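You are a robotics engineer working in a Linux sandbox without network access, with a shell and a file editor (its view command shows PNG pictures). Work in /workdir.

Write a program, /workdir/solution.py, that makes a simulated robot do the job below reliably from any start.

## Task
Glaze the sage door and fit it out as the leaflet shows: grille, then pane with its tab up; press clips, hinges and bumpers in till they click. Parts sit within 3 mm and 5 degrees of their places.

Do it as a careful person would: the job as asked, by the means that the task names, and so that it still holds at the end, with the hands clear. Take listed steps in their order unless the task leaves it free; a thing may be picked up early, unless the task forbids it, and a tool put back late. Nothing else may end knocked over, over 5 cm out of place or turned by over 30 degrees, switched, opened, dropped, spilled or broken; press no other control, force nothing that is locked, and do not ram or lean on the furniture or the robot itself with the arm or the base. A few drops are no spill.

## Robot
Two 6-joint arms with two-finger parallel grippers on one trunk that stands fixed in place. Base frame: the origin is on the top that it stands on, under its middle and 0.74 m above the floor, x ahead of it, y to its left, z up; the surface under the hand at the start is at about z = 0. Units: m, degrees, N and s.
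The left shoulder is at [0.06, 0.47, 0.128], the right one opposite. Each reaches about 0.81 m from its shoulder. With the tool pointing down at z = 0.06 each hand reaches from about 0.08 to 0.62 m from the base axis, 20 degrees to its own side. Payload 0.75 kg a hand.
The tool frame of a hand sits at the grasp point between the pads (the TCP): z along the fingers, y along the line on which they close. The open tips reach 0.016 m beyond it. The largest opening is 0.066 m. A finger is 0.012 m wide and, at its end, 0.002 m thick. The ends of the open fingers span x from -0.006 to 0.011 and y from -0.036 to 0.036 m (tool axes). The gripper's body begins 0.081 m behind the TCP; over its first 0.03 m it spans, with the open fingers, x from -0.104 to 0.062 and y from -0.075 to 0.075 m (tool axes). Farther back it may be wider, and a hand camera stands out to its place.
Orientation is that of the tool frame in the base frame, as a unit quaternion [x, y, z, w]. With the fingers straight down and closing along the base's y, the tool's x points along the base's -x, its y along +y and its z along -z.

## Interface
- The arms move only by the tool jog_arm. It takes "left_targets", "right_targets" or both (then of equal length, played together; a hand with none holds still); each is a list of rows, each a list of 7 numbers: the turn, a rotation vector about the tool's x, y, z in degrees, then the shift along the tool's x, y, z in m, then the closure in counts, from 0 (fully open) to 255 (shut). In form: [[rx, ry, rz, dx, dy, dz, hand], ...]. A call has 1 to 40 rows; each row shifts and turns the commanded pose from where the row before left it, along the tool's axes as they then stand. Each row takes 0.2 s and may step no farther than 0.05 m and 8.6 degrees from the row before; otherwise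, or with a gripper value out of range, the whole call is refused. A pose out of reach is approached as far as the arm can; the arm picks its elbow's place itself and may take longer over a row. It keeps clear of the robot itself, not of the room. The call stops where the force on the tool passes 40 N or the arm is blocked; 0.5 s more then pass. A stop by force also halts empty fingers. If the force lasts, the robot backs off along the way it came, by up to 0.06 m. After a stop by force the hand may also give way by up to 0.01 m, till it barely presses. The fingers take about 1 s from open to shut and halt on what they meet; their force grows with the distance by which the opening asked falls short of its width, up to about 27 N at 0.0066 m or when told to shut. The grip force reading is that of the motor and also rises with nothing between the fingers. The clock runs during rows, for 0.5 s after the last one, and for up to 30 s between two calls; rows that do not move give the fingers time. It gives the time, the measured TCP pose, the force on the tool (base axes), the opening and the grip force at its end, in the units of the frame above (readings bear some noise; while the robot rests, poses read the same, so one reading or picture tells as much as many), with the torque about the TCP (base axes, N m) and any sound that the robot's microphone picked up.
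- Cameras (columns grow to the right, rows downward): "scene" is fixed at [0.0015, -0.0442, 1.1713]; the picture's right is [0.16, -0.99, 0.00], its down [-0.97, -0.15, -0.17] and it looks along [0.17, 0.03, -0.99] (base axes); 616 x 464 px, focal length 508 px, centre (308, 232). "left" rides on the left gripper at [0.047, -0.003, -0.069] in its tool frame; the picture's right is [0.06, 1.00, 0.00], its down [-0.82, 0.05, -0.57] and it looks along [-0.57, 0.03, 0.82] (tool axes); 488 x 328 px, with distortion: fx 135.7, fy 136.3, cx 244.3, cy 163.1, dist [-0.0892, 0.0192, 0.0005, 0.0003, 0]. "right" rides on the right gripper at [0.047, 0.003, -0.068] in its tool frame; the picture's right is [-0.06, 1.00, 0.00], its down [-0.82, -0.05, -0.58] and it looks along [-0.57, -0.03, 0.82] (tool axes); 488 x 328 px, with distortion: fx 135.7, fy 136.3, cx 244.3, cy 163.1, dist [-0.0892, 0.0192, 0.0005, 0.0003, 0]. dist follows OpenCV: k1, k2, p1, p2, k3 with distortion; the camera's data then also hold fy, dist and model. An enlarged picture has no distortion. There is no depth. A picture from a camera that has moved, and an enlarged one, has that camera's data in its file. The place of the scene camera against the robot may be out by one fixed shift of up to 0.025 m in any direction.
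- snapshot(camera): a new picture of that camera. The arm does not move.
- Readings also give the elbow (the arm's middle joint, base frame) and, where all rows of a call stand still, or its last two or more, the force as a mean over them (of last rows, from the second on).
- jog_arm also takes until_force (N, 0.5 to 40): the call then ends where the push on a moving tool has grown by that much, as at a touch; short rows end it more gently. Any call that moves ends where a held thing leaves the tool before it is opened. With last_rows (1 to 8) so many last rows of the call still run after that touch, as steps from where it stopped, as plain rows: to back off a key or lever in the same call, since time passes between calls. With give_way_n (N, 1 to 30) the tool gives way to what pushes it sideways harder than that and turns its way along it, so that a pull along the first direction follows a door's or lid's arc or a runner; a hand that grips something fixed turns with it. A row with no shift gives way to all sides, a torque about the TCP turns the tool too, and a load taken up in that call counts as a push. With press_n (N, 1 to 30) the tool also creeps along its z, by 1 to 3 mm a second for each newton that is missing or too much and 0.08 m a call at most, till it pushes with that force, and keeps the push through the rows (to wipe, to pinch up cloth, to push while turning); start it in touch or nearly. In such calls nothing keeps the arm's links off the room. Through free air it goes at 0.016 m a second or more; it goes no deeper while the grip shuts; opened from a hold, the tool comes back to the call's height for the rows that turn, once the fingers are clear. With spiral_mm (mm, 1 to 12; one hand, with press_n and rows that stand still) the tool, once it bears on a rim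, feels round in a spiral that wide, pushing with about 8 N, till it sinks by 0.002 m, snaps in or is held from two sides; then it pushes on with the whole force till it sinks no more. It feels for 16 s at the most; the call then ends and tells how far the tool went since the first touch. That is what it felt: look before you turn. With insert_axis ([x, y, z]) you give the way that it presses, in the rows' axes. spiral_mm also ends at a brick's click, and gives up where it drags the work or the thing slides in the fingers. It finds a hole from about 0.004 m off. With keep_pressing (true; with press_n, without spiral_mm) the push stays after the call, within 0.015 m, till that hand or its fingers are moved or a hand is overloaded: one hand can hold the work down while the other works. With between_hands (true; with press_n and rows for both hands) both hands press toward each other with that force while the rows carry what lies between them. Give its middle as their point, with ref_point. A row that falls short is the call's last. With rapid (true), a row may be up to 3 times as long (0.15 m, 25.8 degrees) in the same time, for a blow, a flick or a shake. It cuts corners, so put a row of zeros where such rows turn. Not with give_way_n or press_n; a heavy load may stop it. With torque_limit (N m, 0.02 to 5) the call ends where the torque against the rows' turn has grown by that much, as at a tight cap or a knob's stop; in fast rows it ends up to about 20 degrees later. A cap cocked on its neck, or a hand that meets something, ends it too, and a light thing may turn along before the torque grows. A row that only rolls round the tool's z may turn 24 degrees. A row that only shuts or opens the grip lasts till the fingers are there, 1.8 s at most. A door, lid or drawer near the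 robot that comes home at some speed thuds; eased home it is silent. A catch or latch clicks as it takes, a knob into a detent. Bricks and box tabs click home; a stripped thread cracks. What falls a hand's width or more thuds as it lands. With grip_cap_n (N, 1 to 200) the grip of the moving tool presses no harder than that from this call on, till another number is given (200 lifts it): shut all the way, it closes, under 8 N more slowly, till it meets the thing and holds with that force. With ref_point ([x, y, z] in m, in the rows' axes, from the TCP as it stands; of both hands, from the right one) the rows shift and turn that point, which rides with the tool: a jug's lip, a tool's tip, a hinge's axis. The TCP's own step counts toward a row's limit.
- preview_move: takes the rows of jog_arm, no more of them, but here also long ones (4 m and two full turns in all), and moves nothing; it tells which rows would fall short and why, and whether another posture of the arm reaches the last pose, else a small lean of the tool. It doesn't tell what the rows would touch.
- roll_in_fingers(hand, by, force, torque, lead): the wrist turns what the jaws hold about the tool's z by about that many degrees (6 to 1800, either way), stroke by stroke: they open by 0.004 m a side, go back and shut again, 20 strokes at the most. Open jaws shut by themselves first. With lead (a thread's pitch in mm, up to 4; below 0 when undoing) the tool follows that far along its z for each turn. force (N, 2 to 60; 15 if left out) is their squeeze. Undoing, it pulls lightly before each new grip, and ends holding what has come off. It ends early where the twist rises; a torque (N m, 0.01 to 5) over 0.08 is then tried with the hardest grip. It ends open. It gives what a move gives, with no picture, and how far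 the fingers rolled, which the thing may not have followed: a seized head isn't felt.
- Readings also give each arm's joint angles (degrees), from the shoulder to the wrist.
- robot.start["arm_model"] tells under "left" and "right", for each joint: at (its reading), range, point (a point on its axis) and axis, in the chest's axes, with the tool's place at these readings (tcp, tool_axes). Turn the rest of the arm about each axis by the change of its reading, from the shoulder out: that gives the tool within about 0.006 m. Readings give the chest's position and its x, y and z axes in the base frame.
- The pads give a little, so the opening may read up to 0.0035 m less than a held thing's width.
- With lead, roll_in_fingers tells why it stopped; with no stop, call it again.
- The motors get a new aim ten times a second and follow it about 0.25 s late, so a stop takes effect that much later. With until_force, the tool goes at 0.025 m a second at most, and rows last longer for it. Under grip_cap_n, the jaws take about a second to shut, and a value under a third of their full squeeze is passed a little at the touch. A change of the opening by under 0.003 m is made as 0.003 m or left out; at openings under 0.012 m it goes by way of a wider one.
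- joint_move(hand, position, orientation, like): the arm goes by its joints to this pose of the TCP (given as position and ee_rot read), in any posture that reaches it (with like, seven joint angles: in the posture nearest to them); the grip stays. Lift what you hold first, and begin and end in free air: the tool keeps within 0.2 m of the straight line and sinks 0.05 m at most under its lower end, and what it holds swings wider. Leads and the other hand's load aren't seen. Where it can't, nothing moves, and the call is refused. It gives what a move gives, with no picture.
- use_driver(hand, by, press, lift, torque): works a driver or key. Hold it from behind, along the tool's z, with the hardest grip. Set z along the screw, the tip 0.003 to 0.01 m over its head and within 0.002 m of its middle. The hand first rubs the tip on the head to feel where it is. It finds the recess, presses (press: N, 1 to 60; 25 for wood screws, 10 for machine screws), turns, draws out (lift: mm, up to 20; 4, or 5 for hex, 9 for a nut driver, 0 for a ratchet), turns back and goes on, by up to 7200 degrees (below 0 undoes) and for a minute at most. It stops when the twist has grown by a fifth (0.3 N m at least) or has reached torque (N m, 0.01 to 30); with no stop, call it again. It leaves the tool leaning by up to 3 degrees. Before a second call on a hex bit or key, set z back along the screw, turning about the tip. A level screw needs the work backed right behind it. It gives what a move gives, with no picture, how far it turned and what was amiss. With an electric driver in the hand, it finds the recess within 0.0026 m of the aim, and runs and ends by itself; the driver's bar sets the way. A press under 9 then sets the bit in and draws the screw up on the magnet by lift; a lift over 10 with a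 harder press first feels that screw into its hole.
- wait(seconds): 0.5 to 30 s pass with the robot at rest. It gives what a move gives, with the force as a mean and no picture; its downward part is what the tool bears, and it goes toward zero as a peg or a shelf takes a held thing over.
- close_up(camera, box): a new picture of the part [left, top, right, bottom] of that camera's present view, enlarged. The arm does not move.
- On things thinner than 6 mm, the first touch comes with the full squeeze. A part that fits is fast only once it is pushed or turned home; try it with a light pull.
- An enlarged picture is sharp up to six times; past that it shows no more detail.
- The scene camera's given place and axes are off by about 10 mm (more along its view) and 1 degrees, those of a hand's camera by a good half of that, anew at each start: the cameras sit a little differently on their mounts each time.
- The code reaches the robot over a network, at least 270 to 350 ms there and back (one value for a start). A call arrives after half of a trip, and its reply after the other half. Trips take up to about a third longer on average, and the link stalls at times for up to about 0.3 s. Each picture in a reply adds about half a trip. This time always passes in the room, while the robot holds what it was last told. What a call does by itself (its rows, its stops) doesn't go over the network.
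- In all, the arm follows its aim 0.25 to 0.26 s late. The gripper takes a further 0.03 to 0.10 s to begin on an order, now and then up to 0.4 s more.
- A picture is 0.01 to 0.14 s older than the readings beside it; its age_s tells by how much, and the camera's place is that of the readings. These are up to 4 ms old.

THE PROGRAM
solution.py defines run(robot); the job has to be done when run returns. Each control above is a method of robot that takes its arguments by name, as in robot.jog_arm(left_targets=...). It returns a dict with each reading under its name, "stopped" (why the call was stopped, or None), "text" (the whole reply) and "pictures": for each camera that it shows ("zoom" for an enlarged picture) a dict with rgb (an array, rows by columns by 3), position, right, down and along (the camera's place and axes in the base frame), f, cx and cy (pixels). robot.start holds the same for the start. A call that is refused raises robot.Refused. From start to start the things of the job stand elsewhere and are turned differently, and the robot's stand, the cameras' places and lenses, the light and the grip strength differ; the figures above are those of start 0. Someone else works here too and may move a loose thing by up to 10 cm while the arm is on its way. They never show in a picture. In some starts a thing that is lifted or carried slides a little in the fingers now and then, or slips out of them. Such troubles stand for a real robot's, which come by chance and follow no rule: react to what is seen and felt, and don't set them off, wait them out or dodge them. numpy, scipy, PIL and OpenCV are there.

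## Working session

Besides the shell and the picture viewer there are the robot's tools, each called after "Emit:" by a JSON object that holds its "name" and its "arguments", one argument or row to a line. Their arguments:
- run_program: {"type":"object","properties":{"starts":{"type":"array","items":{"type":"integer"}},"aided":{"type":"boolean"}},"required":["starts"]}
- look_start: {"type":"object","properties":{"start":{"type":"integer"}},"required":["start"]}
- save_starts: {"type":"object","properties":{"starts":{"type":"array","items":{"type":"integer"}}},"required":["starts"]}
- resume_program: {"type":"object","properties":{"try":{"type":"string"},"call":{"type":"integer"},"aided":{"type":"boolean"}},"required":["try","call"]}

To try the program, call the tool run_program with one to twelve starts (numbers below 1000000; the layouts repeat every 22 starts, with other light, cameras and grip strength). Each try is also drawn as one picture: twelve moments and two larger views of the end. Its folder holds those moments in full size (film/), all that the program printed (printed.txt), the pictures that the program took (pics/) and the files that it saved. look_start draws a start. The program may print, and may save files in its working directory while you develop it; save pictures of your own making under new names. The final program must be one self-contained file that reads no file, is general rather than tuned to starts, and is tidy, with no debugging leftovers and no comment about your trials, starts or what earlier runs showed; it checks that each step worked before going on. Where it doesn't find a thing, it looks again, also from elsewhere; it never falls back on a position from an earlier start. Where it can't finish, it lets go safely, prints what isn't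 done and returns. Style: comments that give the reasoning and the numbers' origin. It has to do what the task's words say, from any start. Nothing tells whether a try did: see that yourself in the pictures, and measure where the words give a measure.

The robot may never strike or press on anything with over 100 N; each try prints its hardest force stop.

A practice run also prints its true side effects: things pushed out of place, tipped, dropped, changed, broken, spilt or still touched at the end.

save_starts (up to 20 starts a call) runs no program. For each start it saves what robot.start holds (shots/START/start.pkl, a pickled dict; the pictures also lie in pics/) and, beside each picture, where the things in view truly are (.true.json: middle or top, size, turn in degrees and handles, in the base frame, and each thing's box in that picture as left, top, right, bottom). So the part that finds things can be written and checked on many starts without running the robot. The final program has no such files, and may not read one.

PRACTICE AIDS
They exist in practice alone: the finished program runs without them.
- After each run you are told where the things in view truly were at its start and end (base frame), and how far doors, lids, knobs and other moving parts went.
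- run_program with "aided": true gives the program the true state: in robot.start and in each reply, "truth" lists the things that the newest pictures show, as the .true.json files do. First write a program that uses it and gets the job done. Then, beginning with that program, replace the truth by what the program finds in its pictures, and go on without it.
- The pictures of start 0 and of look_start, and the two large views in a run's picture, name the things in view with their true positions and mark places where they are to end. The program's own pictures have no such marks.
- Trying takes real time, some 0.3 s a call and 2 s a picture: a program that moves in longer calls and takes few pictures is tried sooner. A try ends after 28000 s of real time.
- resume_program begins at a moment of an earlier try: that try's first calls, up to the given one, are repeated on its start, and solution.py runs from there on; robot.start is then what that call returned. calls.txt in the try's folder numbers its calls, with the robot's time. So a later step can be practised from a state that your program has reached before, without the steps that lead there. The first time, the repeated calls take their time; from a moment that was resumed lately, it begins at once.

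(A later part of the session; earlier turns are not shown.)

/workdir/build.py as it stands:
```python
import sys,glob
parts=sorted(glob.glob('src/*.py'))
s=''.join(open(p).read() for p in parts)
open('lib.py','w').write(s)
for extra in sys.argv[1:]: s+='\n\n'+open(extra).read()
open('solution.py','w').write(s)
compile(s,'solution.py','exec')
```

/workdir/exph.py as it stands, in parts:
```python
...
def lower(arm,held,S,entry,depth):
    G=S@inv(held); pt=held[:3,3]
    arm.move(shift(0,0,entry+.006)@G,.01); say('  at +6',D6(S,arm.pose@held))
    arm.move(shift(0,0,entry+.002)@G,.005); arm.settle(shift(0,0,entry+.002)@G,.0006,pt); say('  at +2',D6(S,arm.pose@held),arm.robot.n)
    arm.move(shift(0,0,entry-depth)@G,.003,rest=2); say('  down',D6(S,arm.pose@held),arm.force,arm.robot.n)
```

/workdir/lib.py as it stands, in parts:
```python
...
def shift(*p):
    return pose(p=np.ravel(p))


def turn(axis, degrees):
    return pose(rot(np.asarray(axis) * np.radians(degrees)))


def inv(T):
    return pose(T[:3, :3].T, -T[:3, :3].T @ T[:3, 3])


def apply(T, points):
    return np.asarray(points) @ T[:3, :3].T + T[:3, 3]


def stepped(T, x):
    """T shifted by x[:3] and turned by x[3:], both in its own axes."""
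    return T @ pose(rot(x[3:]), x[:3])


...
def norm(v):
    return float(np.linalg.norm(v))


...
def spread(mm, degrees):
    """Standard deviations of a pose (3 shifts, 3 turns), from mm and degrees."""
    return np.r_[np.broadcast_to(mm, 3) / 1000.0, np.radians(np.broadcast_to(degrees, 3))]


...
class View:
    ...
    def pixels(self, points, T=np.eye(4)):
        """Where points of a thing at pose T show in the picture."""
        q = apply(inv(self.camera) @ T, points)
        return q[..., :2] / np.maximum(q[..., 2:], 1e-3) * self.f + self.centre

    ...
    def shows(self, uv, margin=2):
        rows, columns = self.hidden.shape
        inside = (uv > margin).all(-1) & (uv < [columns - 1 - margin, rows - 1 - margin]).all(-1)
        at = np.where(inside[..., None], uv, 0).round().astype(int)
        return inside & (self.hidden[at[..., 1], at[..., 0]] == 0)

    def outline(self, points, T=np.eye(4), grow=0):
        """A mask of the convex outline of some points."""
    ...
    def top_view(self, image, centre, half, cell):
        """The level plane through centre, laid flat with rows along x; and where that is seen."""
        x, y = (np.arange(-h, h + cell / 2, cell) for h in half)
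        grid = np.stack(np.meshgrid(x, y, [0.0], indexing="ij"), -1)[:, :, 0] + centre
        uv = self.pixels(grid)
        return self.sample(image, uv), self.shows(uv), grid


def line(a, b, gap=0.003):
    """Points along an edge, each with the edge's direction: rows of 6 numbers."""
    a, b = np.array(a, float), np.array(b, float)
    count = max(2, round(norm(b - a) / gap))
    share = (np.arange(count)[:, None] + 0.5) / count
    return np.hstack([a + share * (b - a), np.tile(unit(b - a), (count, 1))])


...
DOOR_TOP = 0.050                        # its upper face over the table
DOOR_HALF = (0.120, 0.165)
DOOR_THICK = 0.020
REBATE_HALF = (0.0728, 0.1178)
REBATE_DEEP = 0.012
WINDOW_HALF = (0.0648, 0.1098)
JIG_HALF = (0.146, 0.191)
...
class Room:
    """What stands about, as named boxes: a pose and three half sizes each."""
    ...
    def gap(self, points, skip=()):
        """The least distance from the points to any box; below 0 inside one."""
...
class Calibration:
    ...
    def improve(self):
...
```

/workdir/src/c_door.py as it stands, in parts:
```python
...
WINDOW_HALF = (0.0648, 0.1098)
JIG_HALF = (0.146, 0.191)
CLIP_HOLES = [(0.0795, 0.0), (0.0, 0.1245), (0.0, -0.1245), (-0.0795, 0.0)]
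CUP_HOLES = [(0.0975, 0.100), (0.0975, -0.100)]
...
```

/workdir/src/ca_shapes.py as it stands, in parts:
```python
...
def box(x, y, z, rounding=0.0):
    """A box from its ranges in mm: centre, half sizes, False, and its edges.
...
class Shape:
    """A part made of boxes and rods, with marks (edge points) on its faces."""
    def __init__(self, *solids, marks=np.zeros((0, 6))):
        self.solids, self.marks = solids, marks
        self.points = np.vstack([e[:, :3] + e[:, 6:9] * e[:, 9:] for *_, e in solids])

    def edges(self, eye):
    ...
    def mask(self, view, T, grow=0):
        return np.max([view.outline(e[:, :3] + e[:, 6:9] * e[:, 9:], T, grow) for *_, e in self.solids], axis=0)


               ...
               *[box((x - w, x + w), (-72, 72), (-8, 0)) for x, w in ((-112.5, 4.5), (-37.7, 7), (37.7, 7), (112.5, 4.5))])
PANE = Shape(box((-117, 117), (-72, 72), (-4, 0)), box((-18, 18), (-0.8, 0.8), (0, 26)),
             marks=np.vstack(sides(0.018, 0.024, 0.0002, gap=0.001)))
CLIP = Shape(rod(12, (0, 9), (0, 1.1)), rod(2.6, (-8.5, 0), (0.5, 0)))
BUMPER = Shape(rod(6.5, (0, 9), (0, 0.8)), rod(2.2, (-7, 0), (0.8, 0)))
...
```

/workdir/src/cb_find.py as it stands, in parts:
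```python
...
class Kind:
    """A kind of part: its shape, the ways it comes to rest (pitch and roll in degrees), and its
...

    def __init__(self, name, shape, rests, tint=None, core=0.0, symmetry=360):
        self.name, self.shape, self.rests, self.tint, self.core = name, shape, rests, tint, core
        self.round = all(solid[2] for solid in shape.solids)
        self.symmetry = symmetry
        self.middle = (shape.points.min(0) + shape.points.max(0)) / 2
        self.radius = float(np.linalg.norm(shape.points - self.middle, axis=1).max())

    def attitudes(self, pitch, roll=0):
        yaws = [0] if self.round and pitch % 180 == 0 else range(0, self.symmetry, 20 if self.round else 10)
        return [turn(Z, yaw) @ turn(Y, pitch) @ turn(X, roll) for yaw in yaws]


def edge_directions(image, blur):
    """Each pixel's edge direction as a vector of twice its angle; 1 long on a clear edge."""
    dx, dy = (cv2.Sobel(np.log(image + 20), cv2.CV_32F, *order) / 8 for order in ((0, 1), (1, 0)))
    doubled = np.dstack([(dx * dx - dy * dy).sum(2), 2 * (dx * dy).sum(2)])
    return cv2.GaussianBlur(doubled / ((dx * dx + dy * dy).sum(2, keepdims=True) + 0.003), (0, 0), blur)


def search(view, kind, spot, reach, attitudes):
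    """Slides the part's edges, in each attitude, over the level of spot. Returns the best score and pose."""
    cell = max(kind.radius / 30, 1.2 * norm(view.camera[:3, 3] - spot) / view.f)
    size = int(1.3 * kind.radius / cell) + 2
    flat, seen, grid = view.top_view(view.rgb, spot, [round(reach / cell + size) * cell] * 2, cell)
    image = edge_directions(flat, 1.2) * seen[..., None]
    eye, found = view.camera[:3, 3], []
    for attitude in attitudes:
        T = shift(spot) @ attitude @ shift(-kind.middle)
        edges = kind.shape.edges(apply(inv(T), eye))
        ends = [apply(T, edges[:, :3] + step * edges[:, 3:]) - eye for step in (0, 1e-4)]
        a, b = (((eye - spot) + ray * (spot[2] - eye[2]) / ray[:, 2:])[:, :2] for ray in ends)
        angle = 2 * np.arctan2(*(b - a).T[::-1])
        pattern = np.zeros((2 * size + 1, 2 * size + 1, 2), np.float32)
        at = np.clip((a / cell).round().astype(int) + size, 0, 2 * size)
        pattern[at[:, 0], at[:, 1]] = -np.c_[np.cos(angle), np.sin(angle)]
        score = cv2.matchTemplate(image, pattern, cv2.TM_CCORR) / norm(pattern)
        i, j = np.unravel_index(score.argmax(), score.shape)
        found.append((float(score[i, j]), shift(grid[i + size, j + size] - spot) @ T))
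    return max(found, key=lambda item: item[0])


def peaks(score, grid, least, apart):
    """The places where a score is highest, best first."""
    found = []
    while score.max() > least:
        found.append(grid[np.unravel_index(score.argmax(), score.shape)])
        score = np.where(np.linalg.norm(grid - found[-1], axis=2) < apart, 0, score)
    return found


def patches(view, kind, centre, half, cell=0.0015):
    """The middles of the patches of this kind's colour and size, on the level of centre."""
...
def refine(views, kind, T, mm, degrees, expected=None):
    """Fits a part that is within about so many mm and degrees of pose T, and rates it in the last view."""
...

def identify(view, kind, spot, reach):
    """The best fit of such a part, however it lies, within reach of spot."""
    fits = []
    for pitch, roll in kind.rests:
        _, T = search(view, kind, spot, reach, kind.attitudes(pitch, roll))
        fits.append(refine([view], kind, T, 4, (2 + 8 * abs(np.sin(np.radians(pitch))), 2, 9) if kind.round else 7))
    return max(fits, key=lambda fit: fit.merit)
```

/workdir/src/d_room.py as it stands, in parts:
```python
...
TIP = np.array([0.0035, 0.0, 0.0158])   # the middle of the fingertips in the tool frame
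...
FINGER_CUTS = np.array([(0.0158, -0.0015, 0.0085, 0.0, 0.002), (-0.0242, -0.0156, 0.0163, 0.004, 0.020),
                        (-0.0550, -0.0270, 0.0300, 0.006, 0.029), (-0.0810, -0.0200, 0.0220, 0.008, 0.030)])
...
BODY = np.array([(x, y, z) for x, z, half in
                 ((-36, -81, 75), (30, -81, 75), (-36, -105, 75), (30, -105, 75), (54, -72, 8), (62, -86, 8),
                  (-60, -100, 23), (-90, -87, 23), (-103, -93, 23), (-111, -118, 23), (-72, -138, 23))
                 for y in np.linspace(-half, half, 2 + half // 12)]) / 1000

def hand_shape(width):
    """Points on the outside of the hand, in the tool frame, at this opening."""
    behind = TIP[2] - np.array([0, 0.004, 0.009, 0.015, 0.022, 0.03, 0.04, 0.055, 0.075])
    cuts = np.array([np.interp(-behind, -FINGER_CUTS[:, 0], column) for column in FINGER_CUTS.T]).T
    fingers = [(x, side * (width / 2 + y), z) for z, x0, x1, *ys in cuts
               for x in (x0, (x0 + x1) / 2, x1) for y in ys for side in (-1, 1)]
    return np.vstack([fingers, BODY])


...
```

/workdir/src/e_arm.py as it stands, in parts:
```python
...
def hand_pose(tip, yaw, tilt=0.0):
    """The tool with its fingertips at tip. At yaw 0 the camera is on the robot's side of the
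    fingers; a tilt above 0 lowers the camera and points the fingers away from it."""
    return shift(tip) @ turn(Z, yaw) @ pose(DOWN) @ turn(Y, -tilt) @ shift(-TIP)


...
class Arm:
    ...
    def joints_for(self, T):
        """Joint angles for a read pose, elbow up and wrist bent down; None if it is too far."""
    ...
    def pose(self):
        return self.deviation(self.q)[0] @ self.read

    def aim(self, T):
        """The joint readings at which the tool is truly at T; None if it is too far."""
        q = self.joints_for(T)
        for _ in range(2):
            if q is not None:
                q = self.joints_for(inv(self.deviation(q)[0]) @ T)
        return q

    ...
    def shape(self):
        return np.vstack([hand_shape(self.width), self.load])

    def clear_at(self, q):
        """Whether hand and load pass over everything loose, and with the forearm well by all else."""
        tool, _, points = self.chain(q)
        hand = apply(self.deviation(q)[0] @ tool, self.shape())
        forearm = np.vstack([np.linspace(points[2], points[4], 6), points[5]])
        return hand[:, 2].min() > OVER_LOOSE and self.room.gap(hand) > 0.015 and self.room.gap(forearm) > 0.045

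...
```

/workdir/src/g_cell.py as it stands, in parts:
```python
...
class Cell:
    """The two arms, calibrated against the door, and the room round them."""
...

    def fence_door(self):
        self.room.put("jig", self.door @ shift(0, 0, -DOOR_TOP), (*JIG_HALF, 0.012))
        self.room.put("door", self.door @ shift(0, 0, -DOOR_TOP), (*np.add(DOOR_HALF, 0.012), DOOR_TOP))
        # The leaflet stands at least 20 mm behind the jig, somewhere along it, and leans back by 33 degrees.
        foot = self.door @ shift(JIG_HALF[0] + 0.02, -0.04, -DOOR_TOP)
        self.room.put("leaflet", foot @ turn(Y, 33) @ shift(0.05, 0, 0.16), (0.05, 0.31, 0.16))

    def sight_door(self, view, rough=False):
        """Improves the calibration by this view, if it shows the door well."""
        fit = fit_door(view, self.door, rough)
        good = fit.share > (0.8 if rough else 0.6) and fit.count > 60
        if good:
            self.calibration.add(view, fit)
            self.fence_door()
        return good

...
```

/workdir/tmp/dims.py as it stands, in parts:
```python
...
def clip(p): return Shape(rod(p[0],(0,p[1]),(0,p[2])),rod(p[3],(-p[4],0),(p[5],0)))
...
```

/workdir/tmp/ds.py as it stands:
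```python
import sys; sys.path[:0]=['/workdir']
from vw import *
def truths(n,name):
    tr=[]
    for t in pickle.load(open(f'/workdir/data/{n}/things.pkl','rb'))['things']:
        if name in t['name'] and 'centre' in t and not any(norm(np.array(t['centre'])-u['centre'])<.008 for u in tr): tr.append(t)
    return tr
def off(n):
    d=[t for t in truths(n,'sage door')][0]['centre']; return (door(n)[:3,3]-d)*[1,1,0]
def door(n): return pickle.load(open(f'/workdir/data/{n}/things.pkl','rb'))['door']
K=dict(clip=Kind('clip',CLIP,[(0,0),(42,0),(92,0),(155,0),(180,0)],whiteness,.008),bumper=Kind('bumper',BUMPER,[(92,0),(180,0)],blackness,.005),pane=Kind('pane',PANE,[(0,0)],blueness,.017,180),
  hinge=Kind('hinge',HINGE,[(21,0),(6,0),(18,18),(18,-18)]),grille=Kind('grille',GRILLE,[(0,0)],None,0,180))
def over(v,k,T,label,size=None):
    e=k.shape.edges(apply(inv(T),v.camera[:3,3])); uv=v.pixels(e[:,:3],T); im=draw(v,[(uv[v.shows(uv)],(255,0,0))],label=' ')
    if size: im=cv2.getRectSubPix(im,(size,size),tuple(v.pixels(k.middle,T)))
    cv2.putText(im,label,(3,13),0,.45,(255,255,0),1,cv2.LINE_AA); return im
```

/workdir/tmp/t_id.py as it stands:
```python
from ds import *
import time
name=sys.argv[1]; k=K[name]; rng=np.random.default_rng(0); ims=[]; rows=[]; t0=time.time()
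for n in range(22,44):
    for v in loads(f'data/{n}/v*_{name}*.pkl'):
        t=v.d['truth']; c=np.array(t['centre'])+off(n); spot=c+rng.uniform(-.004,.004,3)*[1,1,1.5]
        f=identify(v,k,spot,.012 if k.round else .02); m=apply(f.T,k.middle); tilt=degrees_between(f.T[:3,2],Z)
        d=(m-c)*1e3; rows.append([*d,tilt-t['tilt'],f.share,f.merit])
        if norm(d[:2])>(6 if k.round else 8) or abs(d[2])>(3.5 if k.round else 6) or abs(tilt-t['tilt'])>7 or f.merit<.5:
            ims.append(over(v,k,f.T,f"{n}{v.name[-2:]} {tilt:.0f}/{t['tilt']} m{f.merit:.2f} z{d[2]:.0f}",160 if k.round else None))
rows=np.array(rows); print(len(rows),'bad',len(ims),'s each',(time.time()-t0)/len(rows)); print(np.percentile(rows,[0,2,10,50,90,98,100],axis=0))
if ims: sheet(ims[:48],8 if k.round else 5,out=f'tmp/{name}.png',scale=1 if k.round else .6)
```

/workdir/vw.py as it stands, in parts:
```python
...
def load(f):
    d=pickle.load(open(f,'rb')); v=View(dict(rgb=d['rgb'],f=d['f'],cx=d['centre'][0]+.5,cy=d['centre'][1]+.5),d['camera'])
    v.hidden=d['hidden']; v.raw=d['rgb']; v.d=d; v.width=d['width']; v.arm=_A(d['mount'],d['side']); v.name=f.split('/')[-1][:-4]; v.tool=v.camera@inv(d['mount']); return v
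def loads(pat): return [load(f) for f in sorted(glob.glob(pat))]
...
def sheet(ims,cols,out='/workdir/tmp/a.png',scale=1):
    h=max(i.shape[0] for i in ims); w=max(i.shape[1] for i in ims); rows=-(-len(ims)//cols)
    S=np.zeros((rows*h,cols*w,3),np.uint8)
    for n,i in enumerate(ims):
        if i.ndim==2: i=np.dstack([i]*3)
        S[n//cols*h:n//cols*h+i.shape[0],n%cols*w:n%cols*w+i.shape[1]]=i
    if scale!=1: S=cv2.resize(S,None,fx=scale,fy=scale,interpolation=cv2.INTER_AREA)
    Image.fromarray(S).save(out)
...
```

View /workdir/tmp/a.png

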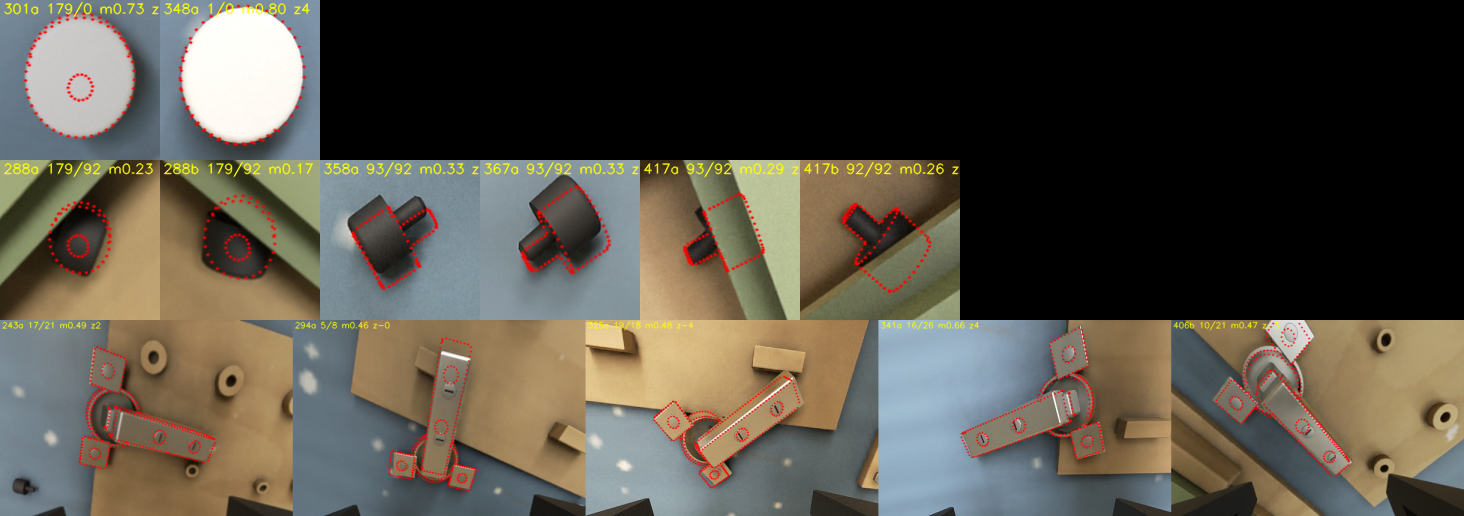

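```bash
cd /workdir && python3 - <<'E'
p='src/cb_find.py'; s=open(p).read()
s=s.replace("cell = max(kind.radius / 30, 1.2 * norm","cell = max(kind.radius / (16 if kind.round else 24), 1.2 * norm")
a=s.index("def identify")
s=s[:a]+'''def improve(views, kind, T, mm, degrees, tries=6):
    """Like refine, but starts afresh from a little aside while the fit is poor, as it may have
    settled on a neighbouring edge or a shadow."""
    best = refine(views, kind, T, mm, degrees)
    for jitter in np.random.default_rng(0).normal(size=(tries, 6)):
        if best.merit > 0.7:
            break
        start = stepped(best.T, 0.6 * jitter * spread(mm, degrees))
        best = max(best, refine(views, kind, start, mm, degrees), key=lambda fit: fit.merit)
    return best


def identify(view, kind, spot, reach, tries=6):
    """The best fit of such a part, however it lies, within reach of spot."""
    def doubt(T):
        return (2 + 8 * norm(T[:2, 2]), 2, 9) if kind.round else kind.lean
    mm = max(4, 100 * kind.radius)
    starts = [search(view, kind, spot, reach, kind.attitudes(*rest))[1] for rest in kind.rests]
    best = max((refine([view], kind, T, mm, doubt(T)) for T in starts), key=lambda fit: fit.merit)
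    return max(best, improve([view], kind, best.T, mm, doubt(best.T), tries), key=lambda fit: fit.merit)


def sightings(view, kind, centre, half, wanted):
    """Fits to whatever looks like this kind of part in a square, at the spots that are wanted."""
    if kind.core:
        spots = [spot for spot in patches(view, kind, centre, half) if wanted(spot)][:10]
    else:
        # Too shiny or too thin for a patch. Each tile is searched as it looks from the camera.
        count = round(half / kind.radius)
        tiles = (np.mgrid[:count, :count, :1].reshape(3, -1).T * 2 + (1 - count, 1 - count, 0)) * half / count
        found = [search(view, kind, centre + tile, half / count, kind.attitudes(*kind.rests[0])) for tile in tiles]
        spots = [apply(T, kind.middle) for score, T in sorted(found, key=lambda item: -item[0]) if score > 1.5]
        spots = [spot for spot in spots if wanted(spot)][:2]
    return [identify(view, kind, spot, 0.3 * kind.radius, 0 if kind.round else 3) for spot in spots]
'''
s=s.replace("tint=None, core=0.0, symmetry=360):","tint=None, core=0.0, symmetry=360, lean=7):").replace("        self.symmetry = symmetry\n","        self.symmetry, self.lean = symmetry, lean\n")
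open(p,'w').write(s)
p='src/ca_shapes.py'; s=open(p).read()
a=s.index("PANE = Shape"); b=s.index("CLIP = Shape")
s=s[:a]+'''TAB = Shape(box((-18, 18), (-24, 24), (0, 0.2)), box((-18, 18), (-0.8, 0.8), (0, 26)))
PANE = Shape(box((-117, 117), (-72, 72), (-4, 0)), *TAB.solids)
'''+s[b:]
s+='''# The door's frame as four bars, each with a lip under the rebate: ranges of x, y and z.
FRAME = [(x, y, z) for (a, b), z in ((REBATE_HALF, (-REBATE_DEEP, 0)), (WINDOW_HALF, (-DOOR_THICK, -REBATE_DEEP)))
         for c, d in [DOOR_HALF]
         for x, y in (((a, c), (-d, d)), ((-c, -a), (-d, d)), ((-c, c), (b, d)), ((-c, c), (-d, -b)))]


def hide_frame(view, door):
    """Masks the door's frame, which may hide what lies lower."""
    for ranges in FRAME:
        corners = apply(door, np.stack(np.meshgrid(*ranges), -1).reshape(-1, 3))
        if apply(inv(view.camera), corners)[:, 2].min() > 0.005:
            view.hidden |= view.outline(corners, grow=2)
'''
open(p,'w').write(s)
p='tmp/ds.py'; s=open(p).read()
s=s.replace("Kind('pane',PANE,[(0,0)],blueness,.017,180)","Kind('pane',TAB,[(0,0)],blueness,.017,180,(2,2,7))").replace("None,0,180))","None,0,180,(2,2,5)))").replace("[(21,0),(6,0)","[(18,0),(4,0)")
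open(p,'w').write(s)
E
sed -i "s/^        f=identify/        if name in ('clip','bumper','hinge'): hide_frame(v,door(n))\n        if name=='pane': c=c+[0,0,.002]; spot=spot+[0,0,.002]\n        f=identify/" tmp/t_id.py
cat > tmp/t_sv.py <<'E'
from ds import *
import time
for name in sys.argv[1:]:
  k=K[name]; TP=[]; FP=[]; t0=time.time(); ims=[]
  for n in range(22,44):
    tr=[np.array(t['centre'])+off(n) for t in truths(n,name)]; best=[0]*len(tr); D=door(n); fp=[]
    room=Room(); foot=D@shift(JIG_HALF[0]+.02,-.04,-DOOR_TOP)
    for i,v in enumerate(loads(f'data/{n}/v*survey.pkl')):
        if (i<3)!=(name in('pane','grille')): continue
        hide_frame(v,D)
        wanted=lambda p: room.gap([p],['table'])>0 and v.shows(v.pixels(p))
        for f in sightings(v,k,v.d['at']*[1,1,0]+[0,0,dict(pane=.038,grille=.025,hinge=.018).get(name,.013)],.14,wanted):
            p=apply(f.T,k.middle); d=[norm((p-t)[:2]) for t in tr]
            if min(d)<.012: j=int(np.argmin(d)); best[j]=max(best[j],f.merit)
            else: fp.append((f.merit,n,over(v,k,f.T,f'{n} {f.merit:.2f}',120)))
    TP+=best; FP+=fp
    print(name,n,np.array(best),'false',np.array(sorted([f[0] for f in fp])[::-1][:4])) if min(best)<max([0]+[f[0] for f in fp])+.05 else 0
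  print(name,'true',np.percentile(TP,[0,2,10,50,90]),'false',len(FP),np.percentile([0]+[f[0] for f in FP],[50,90,98,100]),'s/start',(time.time()-t0)/22,flush=True)
  if FP: sheet([f[2] for f in sorted(FP,key=lambda f:-f[0])[:14]],14,out=f'tmp/fp_{name}.png')
E
cat > tmp/stack.py <<'E'
import sys
from PIL import Image
ims=[Image.open(f'/workdir/tmp/{n}.png') for n in sys.argv[1:]]
S=Image.new('RGB',(max(i.width for i in ims),sum(i.height for i in ims))); y=0
for i in ims: S.paste(i,(0,y)); y+=i.height
S.save('/workdir/tmp/a.png')
E
export OMP_NUM_THREADS=1 OPENBLAS_NUM_THREADS=1; python3 build.py; (for k in hinge bumper clip grille pane; do python3 tmp/t_id.py $k | sed -n '1,2p;5p;8p'; done; python3 tmp/t_sv.py pane grille bumper) > tmp/o1 2>&1 & python3 tmp/t_sv.py hinge clip > tmp/o2 2>&1; wait; cat tmp/o1 tmp/o2
```

```text
Still running in the background as job /tmp/bash_jobs.1000/1ffa1640be13 (pid 3612).
```

```bash
cd /workdir && cat tmp/o1 tmp/o2 | cut -c1-150; python3 tmp/stack.py fp_bumper fp_clip fp_hinge bumper hinge grille
```

```text
88 bad 0 s each 0.5457605502822183
[[-2.63 -3.09 -4.95 -5.05  0.53  0.53]
 [ 1.12 -0.06  0.46 -0.62  0.73  0.73]
 [ 4.    3.22  3.57  5.47  0.83  0.83]]
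88 bad 6 s each 0.21848196333104913
[[-4.69 -9.03 -3.5  -3.58  0.2  -0.13]
 [ 0.23  0.11 -0.79 -0.24  0.81  0.71]
 [10.74  8.31  8.04 87.32  0.93  0.88]]
176 bad 1 s each 0.22696002369577234
[[ -3.52  -4.88  -2.55  -1.52   0.67   0.62]
 [  0.41  -0.17  -0.18   1.75   0.86   0.88]
 [  4.85   1.8    5.06 179.23   0.95   0.95]]
44 bad 0 s each 0.14182719859209927
[[-3.39 -1.4  -0.5   0.02  0.79  0.79]
 [-0.66 -0.11  0.42  0.15  0.9   0.9 ]
 [ 2.24  1.26  1.28  0.57  0.97  0.97]]
44 bad 0 s each 0.03802057287909768
[[-5.38 -1.48 -2.76  0.05  0.84  0.84]
 [-1.03 -0.11 -0.54  0.5   0.99  0.99]
 [ 3.95  1.76  0.63  2.48  1.    1.  ]]
pane true [0.91 0.91 0.93 0.99 1.  ] false 0 [0. 0. 0. 0.] s/start 0.08430639180270108
grille 30 [0] false [0.54 0.17 0.1 ]
grille true [0.   0.35 0.83 0.9  0.94] false 33 [0.26 0.52 0.68 0.7 ] s/start 0.8873572024432096
bumper 28 [0.55 0.4 ] false [0.51 0.23 0.23 0.21]
bumper 40 [0.45 0.71] false [0.43 0.39 0.33 0.3 ]
bumper 41 [0.69 0.  ] false [0.3  0.27 0.27 0.25]
bumper true [0.   0.35 0.51 0.75 0.85] false 323 [0.2  0.32 0.4  0.51] s/start 2.0797407843849878
hinge true [0.64 0.71 0.76 0.83 0.88] false 481 [0.38 0.49 0.58 0.72] s/start 24.348457639867608
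clip 22 [0.73 0.77 0.82 0.77] false [0.71 0.39 0.37 0.37]
clip 25 [0.73 0.83 0.59 0.8 ] false [0.56 0.42 0.41 0.4 ]
clip true [0.59 0.65 0.68 0.76 0.83] false 810 [0.19 0.38 0.49 0.71] s/start 7.069797049869191Traceback (most recent call last):
  File "/workdir/tmp/stack.py", line 3, in <module>
    ims=[Image.open(f'/workdir/tmp/{n}.png') for n in sys.argv[1:]]
         ~~~~~~~~~~^^^^^^^^^^^^^^^^^^^^^^^^^
    fp = builtins.open(filename, "rb")
FileNotFoundError: [Errno 2] No such file or directory: '/workdir/tmp/grille.png'
```

View /workdir/tmp/a.png

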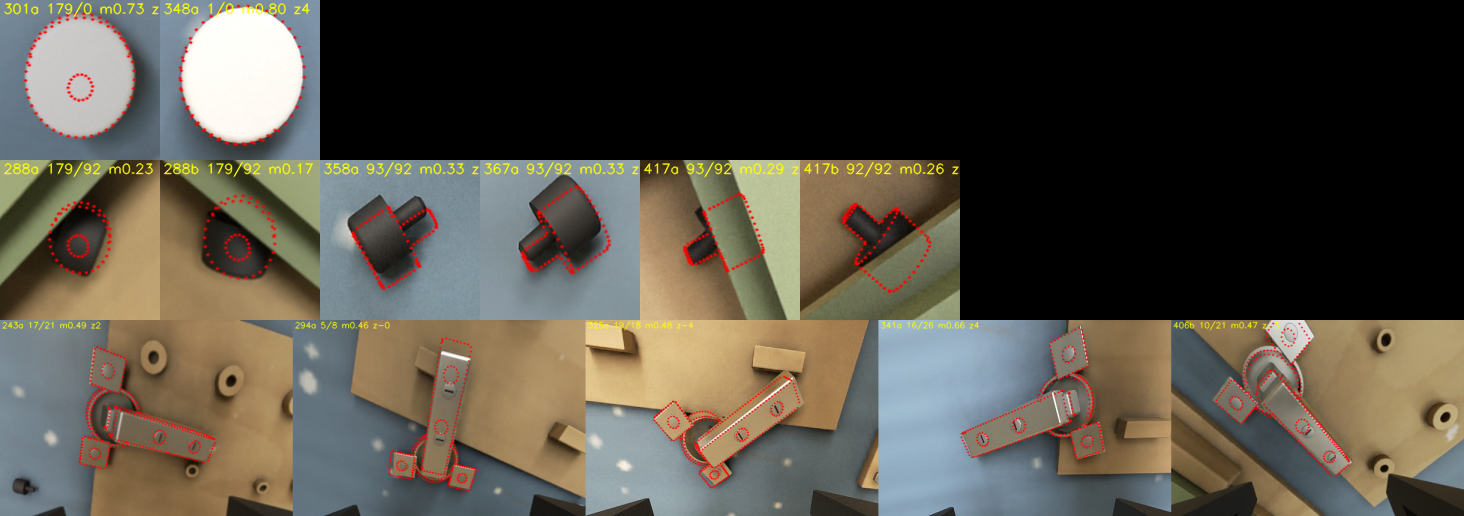

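```bash
cd /workdir
python3 - <<'E'
import sys; sys.path[:0]=['tmp']
from ds import *
for n in (26,28,41,33,42,29): print(n,[(np.array(t['centre'])-truths(n,'sage door')[0]['centre'])[:2]*1e3 for t in truths(n,'bumper')])
n=28; D=door(n); V=loads(f'data/{n}/v*survey.pkl')
# mosaics at two levels
out=[]
for z in (-.038,-.008):
    acc=None
    best=None
    for v in V[2:11]:
        flat,seen,grid=v.top_view(v.rgb,D[:3,3]+[0,0,z],(.16,.205),.0007)
        d=np.where(seen,np.linalg.norm(grid[...,:2]-v.camera[:2,3],axis=2),9)
        if acc is None: acc,best=flat.copy(),d
        m=d<best; acc[m]=flat[m]; best=np.minimum(best,d)
    im=acc.clip(0,255).astype(np.uint8).copy()
    for a in range(-200,201,50):
        j=int((a+205)/.7); cv2.line(im,(j,0),(j,12),(255,0,0)); cv2.putText(im,str(a),(j,22),0,.35,(255,0,0))
        i=int((a+160)/.7); cv2.line(im,(0,i),(12,i),(255,0,0)); cv2.putText(im,str(a),(14,i),0,.35,(255,0,0))
    out.append(im)
sheet(out,2,'tmp/jig.png')
E
python3 tmp/stack.py fp_bumper fp_clip fp_hinge bumper jig
```

```text
26 [array([-165.,  -82.]), array([-163., -486.])]
28 [array([  18., -107.]), array([-308., -212.])]
41 [array([-191.,   83.]), array([-65., -88.])]
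33 [array([-51.,  38.]), array([ 139., -478.])]
42 [array([-107., -487.]), array([  5., -98.])]
29 [array([  16., -497.]), array([-138., -143.])]
```

View /workdir/tmp/a.png

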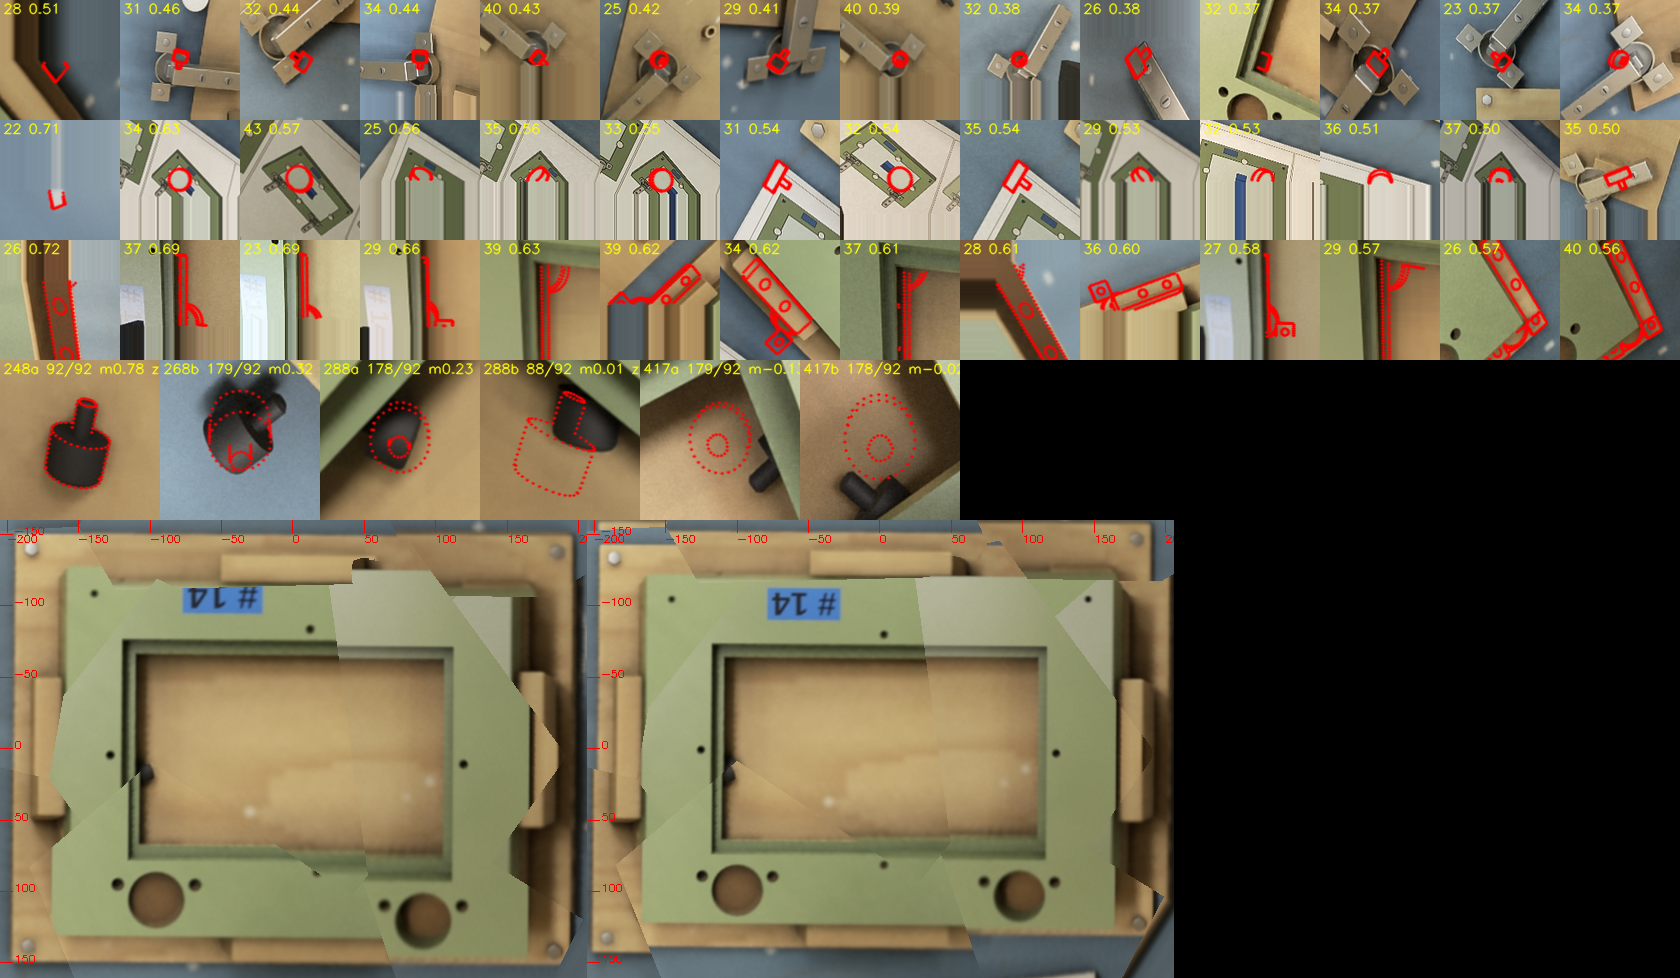

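```bash
cd /workdir
python3 - <<'E'
p='src/cb_find.py'; s=open(p).read()
a=s.index("def search("); b=s.index("def peaks")
s=s[:a]+'''def search(view, kind, spot, reach, attitudes):
    """Slides the part's edges and colour, in each attitude, over the level of spot.
    Returns the best score and pose."""
    eye = view.camera[:3, 3]
    cell = max(kind.radius / (16 if kind.round else 24), 1.2 * norm(eye - spot) / view.f)
    size = int(1.3 * kind.radius / cell) + 2
    half = [round(reach / cell + size) * cell] * 2
    flat, seen, grid = view.top_view(view.rgb, spot, half, cell)
    tint = view.top_view(kind.tint(view), spot, half, cell)[0] / 100 - 0.5 if kind.round else 0 * seen
    image = (np.dstack([edge_directions(flat, 1.2), tint]) * seen[..., None]).astype(np.float32)

    def cells(points, T):
        rays = apply(T, points) - eye
        return (eye - spot + rays * (spot[2] - eye[2]) / rays[:, 2:])[:, :2] / cell + size
    found = []
    for attitude in attitudes:
        T = shift(spot) @ attitude @ shift(-kind.middle)
        edges = kind.shape.edges(apply(inv(T), eye))
        at = cells(edges[:, :3], T)
        angle = 2 * np.arctan2(*(cells(edges[:, :3] + 1e-4 * edges[:, 3:], T) - at).T[::-1])
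        pattern = np.zeros((2 * size + 1, 2 * size + 1, 3), np.float32)
        for corners in kind.shape.corners if kind.round else []:
            cv2.fillConvexPoly(pattern, cv2.convexHull(cells(corners, T)[:, ::-1].round().astype(np.int32)), (0, 0, 0.4))
        i, j = np.clip(at.round().astype(int), 0, 2 * size).T
        pattern[i, j, :2] = -np.c_[np.cos(angle), np.sin(angle)]
        score = cv2.matchTemplate(image, pattern, cv2.TM_CCORR) / norm(pattern)
        i, j = np.unravel_index(score.argmax(), score.shape)
        found.append((float(score[i, j]), shift(grid[i + size, j + size] - spot) @ T))
    return max(found, key=lambda item: item[0])


'''+s[b:]
s=s.replace('''    return [identify(view, kind, spot, 0.3 * kind.radius, 0 if kind.round else 3) for spot in spots]
''','''    fits = [identify(view, kind, spot, 0.3 * kind.radius, 0 if kind.round else 2) for spot in spots]
    for fit in fits:                    # a glimpse at the picture's edge proves less
        fit.merit *= 0.4 + 0.6 * view.shows(view.pixels(kind.shape.points, fit.T)).mean()
    return fits
''').replace("if score > 1.5]","if score > 2]")
open(p,'w').write(s)
p='src/ca_shapes.py'; s=open(p).read()
s=s.replace('''        self.points = np.vstack([e[:, :3] + e[:, 6:9] * e[:, 9:] for *_, e in solids])
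''','''        self.corners = [e[:, :3] + e[:, 6:9] * e[:, 9:] for *_, e in solids]
        self.points = np.vstack(self.corners)
''').replace("[view.outline(e[:, :3] + e[:, 6:9] * e[:, 9:], T, grow) for *_, e in self.solids]","[view.outline(corners, T, grow) for corners in self.corners]")
open(p,'w').write(s)
p='src/c_door.py'; s=open(p).read()
s=s.replace("JIG_HALF = (0.146, 0.191)\n","JIG_HALF = (0.150, 0.197)\nJIG_TOP = 0.012\n")
open(p,'w').write(s)

p='src/d_room.py'; s=open(p).read()
a=s.index("def hand_shape")
s=s[:a]+'''def finger_shape(width):
    """Points on the outside of both fingers, in the tool frame, closest together near the tips."""
    behind = TIP[2] - np.r_[0:30:2.5, 30:60:5, 60, 75, 90] / 1000
    cuts = np.array([np.interp(-behind, -FINGER_CUTS[:, 0], column) for column in FINGER_CUTS.T]).T
    return np.array([(x, side * (width / 2 + y), z) for z, x0, x1, *ys in cuts
                     for x in (x0, (x0 + x1) / 2, x1) for y in ys for side in (-1, 1)])


class Room:
    """What stands about, as boxes under names: a pose and three half sizes each."""

    def __init__(self):
        self.boxes = {}
        self.put("table", np.eye(4), [((-2, 2), (-2, 2), (-1, 0))])
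        self.put("pole", np.eye(4), [((-0.07, 0.03), (-0.035, 0.035), (0, 1)), ((-0.05, 0.05), (-0.05, 0.05), (0, 0.03))])
        self.put("arms' feet", np.eye(4), [((-0.145, 0.165), (y - 0.105, y + 0.105), (0, 0.09)) for y in (-0.47, 0.47)])

    def put(self, name, T, boxes):
        """Each box is three ranges along the axes of pose T."""
        self.boxes[name] = [(inv(T @ shift(np.mean(ranges, 1))), np.ptp(ranges, axis=1) / 2) for ranges in boxes]

    def gap(self, points, skip=()):
        """The least distance from the points to any box; below 0 inside one."""
        points = np.atleast_2d(points)
        middle = (points.min(0) + points.max(0)) / 2
        boxes = [box for name in self.boxes if name not in skip for box in self.boxes[name]]
        into, half = (np.array(column) for column in zip(*boxes))
        near = np.linalg.norm(np.maximum(abs(into[:, :3, :3] @ middle + into[:, :3, 3]) - half, 0), axis=1)
        near = near < near.min() + norm(np.ptp(points, axis=0)) + 1e-6
        out = abs(points @ into[near, :3, :3].transpose(0, 2, 1) + into[near, None, :3, 3]) - half[near, None]
        return float((np.sqrt((np.maximum(out, 0) ** 2).sum(2)) + np.minimum(out.max(2), 0)).min())
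'''
open(p,'w').write(s)
p='src/e_arm.py'; s=open(p).read()
s=s.replace("np.vstack([hand_shape(self.width), self.load])","np.vstack([finger_shape(self.width)[::5], BODY, self.load])")
open(p,'w').write(s)
p='src/g_cell.py'; s=open(p).read()
a=s.index("    def fence_door"); b=s.index("    def sight_door")
s=s[:a]+'''    def fence_door(self):
        (a, b), (c, d), low = DOOR_HALF, JIG_HALF, (-DOOR_TOP, -0.008)
        stops = [((-a - 0.018, -a), (-0.05, 0.05), low), ((a, a + 0.018), (-0.05, 0.05), low),
                 ((-0.05, 0.05), (-b - 0.018, -b), low), ((-0.05, 0.05), (b, b + 0.018), low)]
        self.room.put("jig", self.door, stops + [((-c, c), (-d, d), (-DOOR_TOP, JIG_TOP - DOOR_TOP))])
        self.room.put("door", self.door, FRAME)
        # The leaflet stands at least 16 mm behind the jig, somewhere along it, and leans back by 33 degrees.
        foot = self.door @ shift(c + 0.016, 0, -DOOR_TOP)
        self.room.put("leaflet", foot @ turn(Y, 33), [((0, 0.1), (-0.35, 0.27), (0, 0.32))])

'''+s[b:]
open(p,'w').write(s)
E
python3 build.py; export OMP_NUM_THREADS=1; (python3 tmp/t_id.py bumper | sed -n '1,2p;5p;8p') & python3 tmp/t_id.py clip | sed -n '1,2p;5p;8p'; wait; python3 tmp/stack.py bumper clip
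python3 - <<'E'
import sys; sys.path[:0]=['tmp']
from ds import *
import time
class F: start=pickle.load(open('data/28/state.pkl','rb'))['start']
c=Cell(F); c.calibration.door=door(28); c.fence_door(); a=c.right; T=hand_pose((.3,-.2,.02),20,10); f=finger_shape(.03)
for n,fn in (('ik',lambda:a.joints_for(T)),('aim',lambda:a.aim(T)),('gap',lambda:c.room.gap(apply(T,f))),('gapbody',lambda:c.room.gap(apply(T,BODY))),('clear',lambda:a.clear_at(a.q))):
    t=time.time(); [fn() for _ in range(200)]; print(n,(time.time()-t)*5,'ms')
E
```

```text
88 bad 1 s each 0.24186947399919684
[[-4.14 -3.26 -3.5  -1.45  0.62  0.54]
 [ 0.22  0.09 -0.82 -0.23  0.82  0.71]
 [ 4.21  3.09  1.27  1.65  0.92  0.88]]
176 bad 1 s each 0.2755423553965308
[[ -3.52  -4.88  -2.55  -1.35   0.67   0.61]
 [  0.42  -0.15  -0.16   1.75   0.86   0.88]
 [  4.85   1.8    5.06 179.23   0.95   0.95]]
ik 0.11336445808410645 ms
aim 0.8529722690582275 ms
gap 0.2259516716003418 ms
gapbody 0.10154008865356445 ms
clear 0.6852626800537109 ms
```

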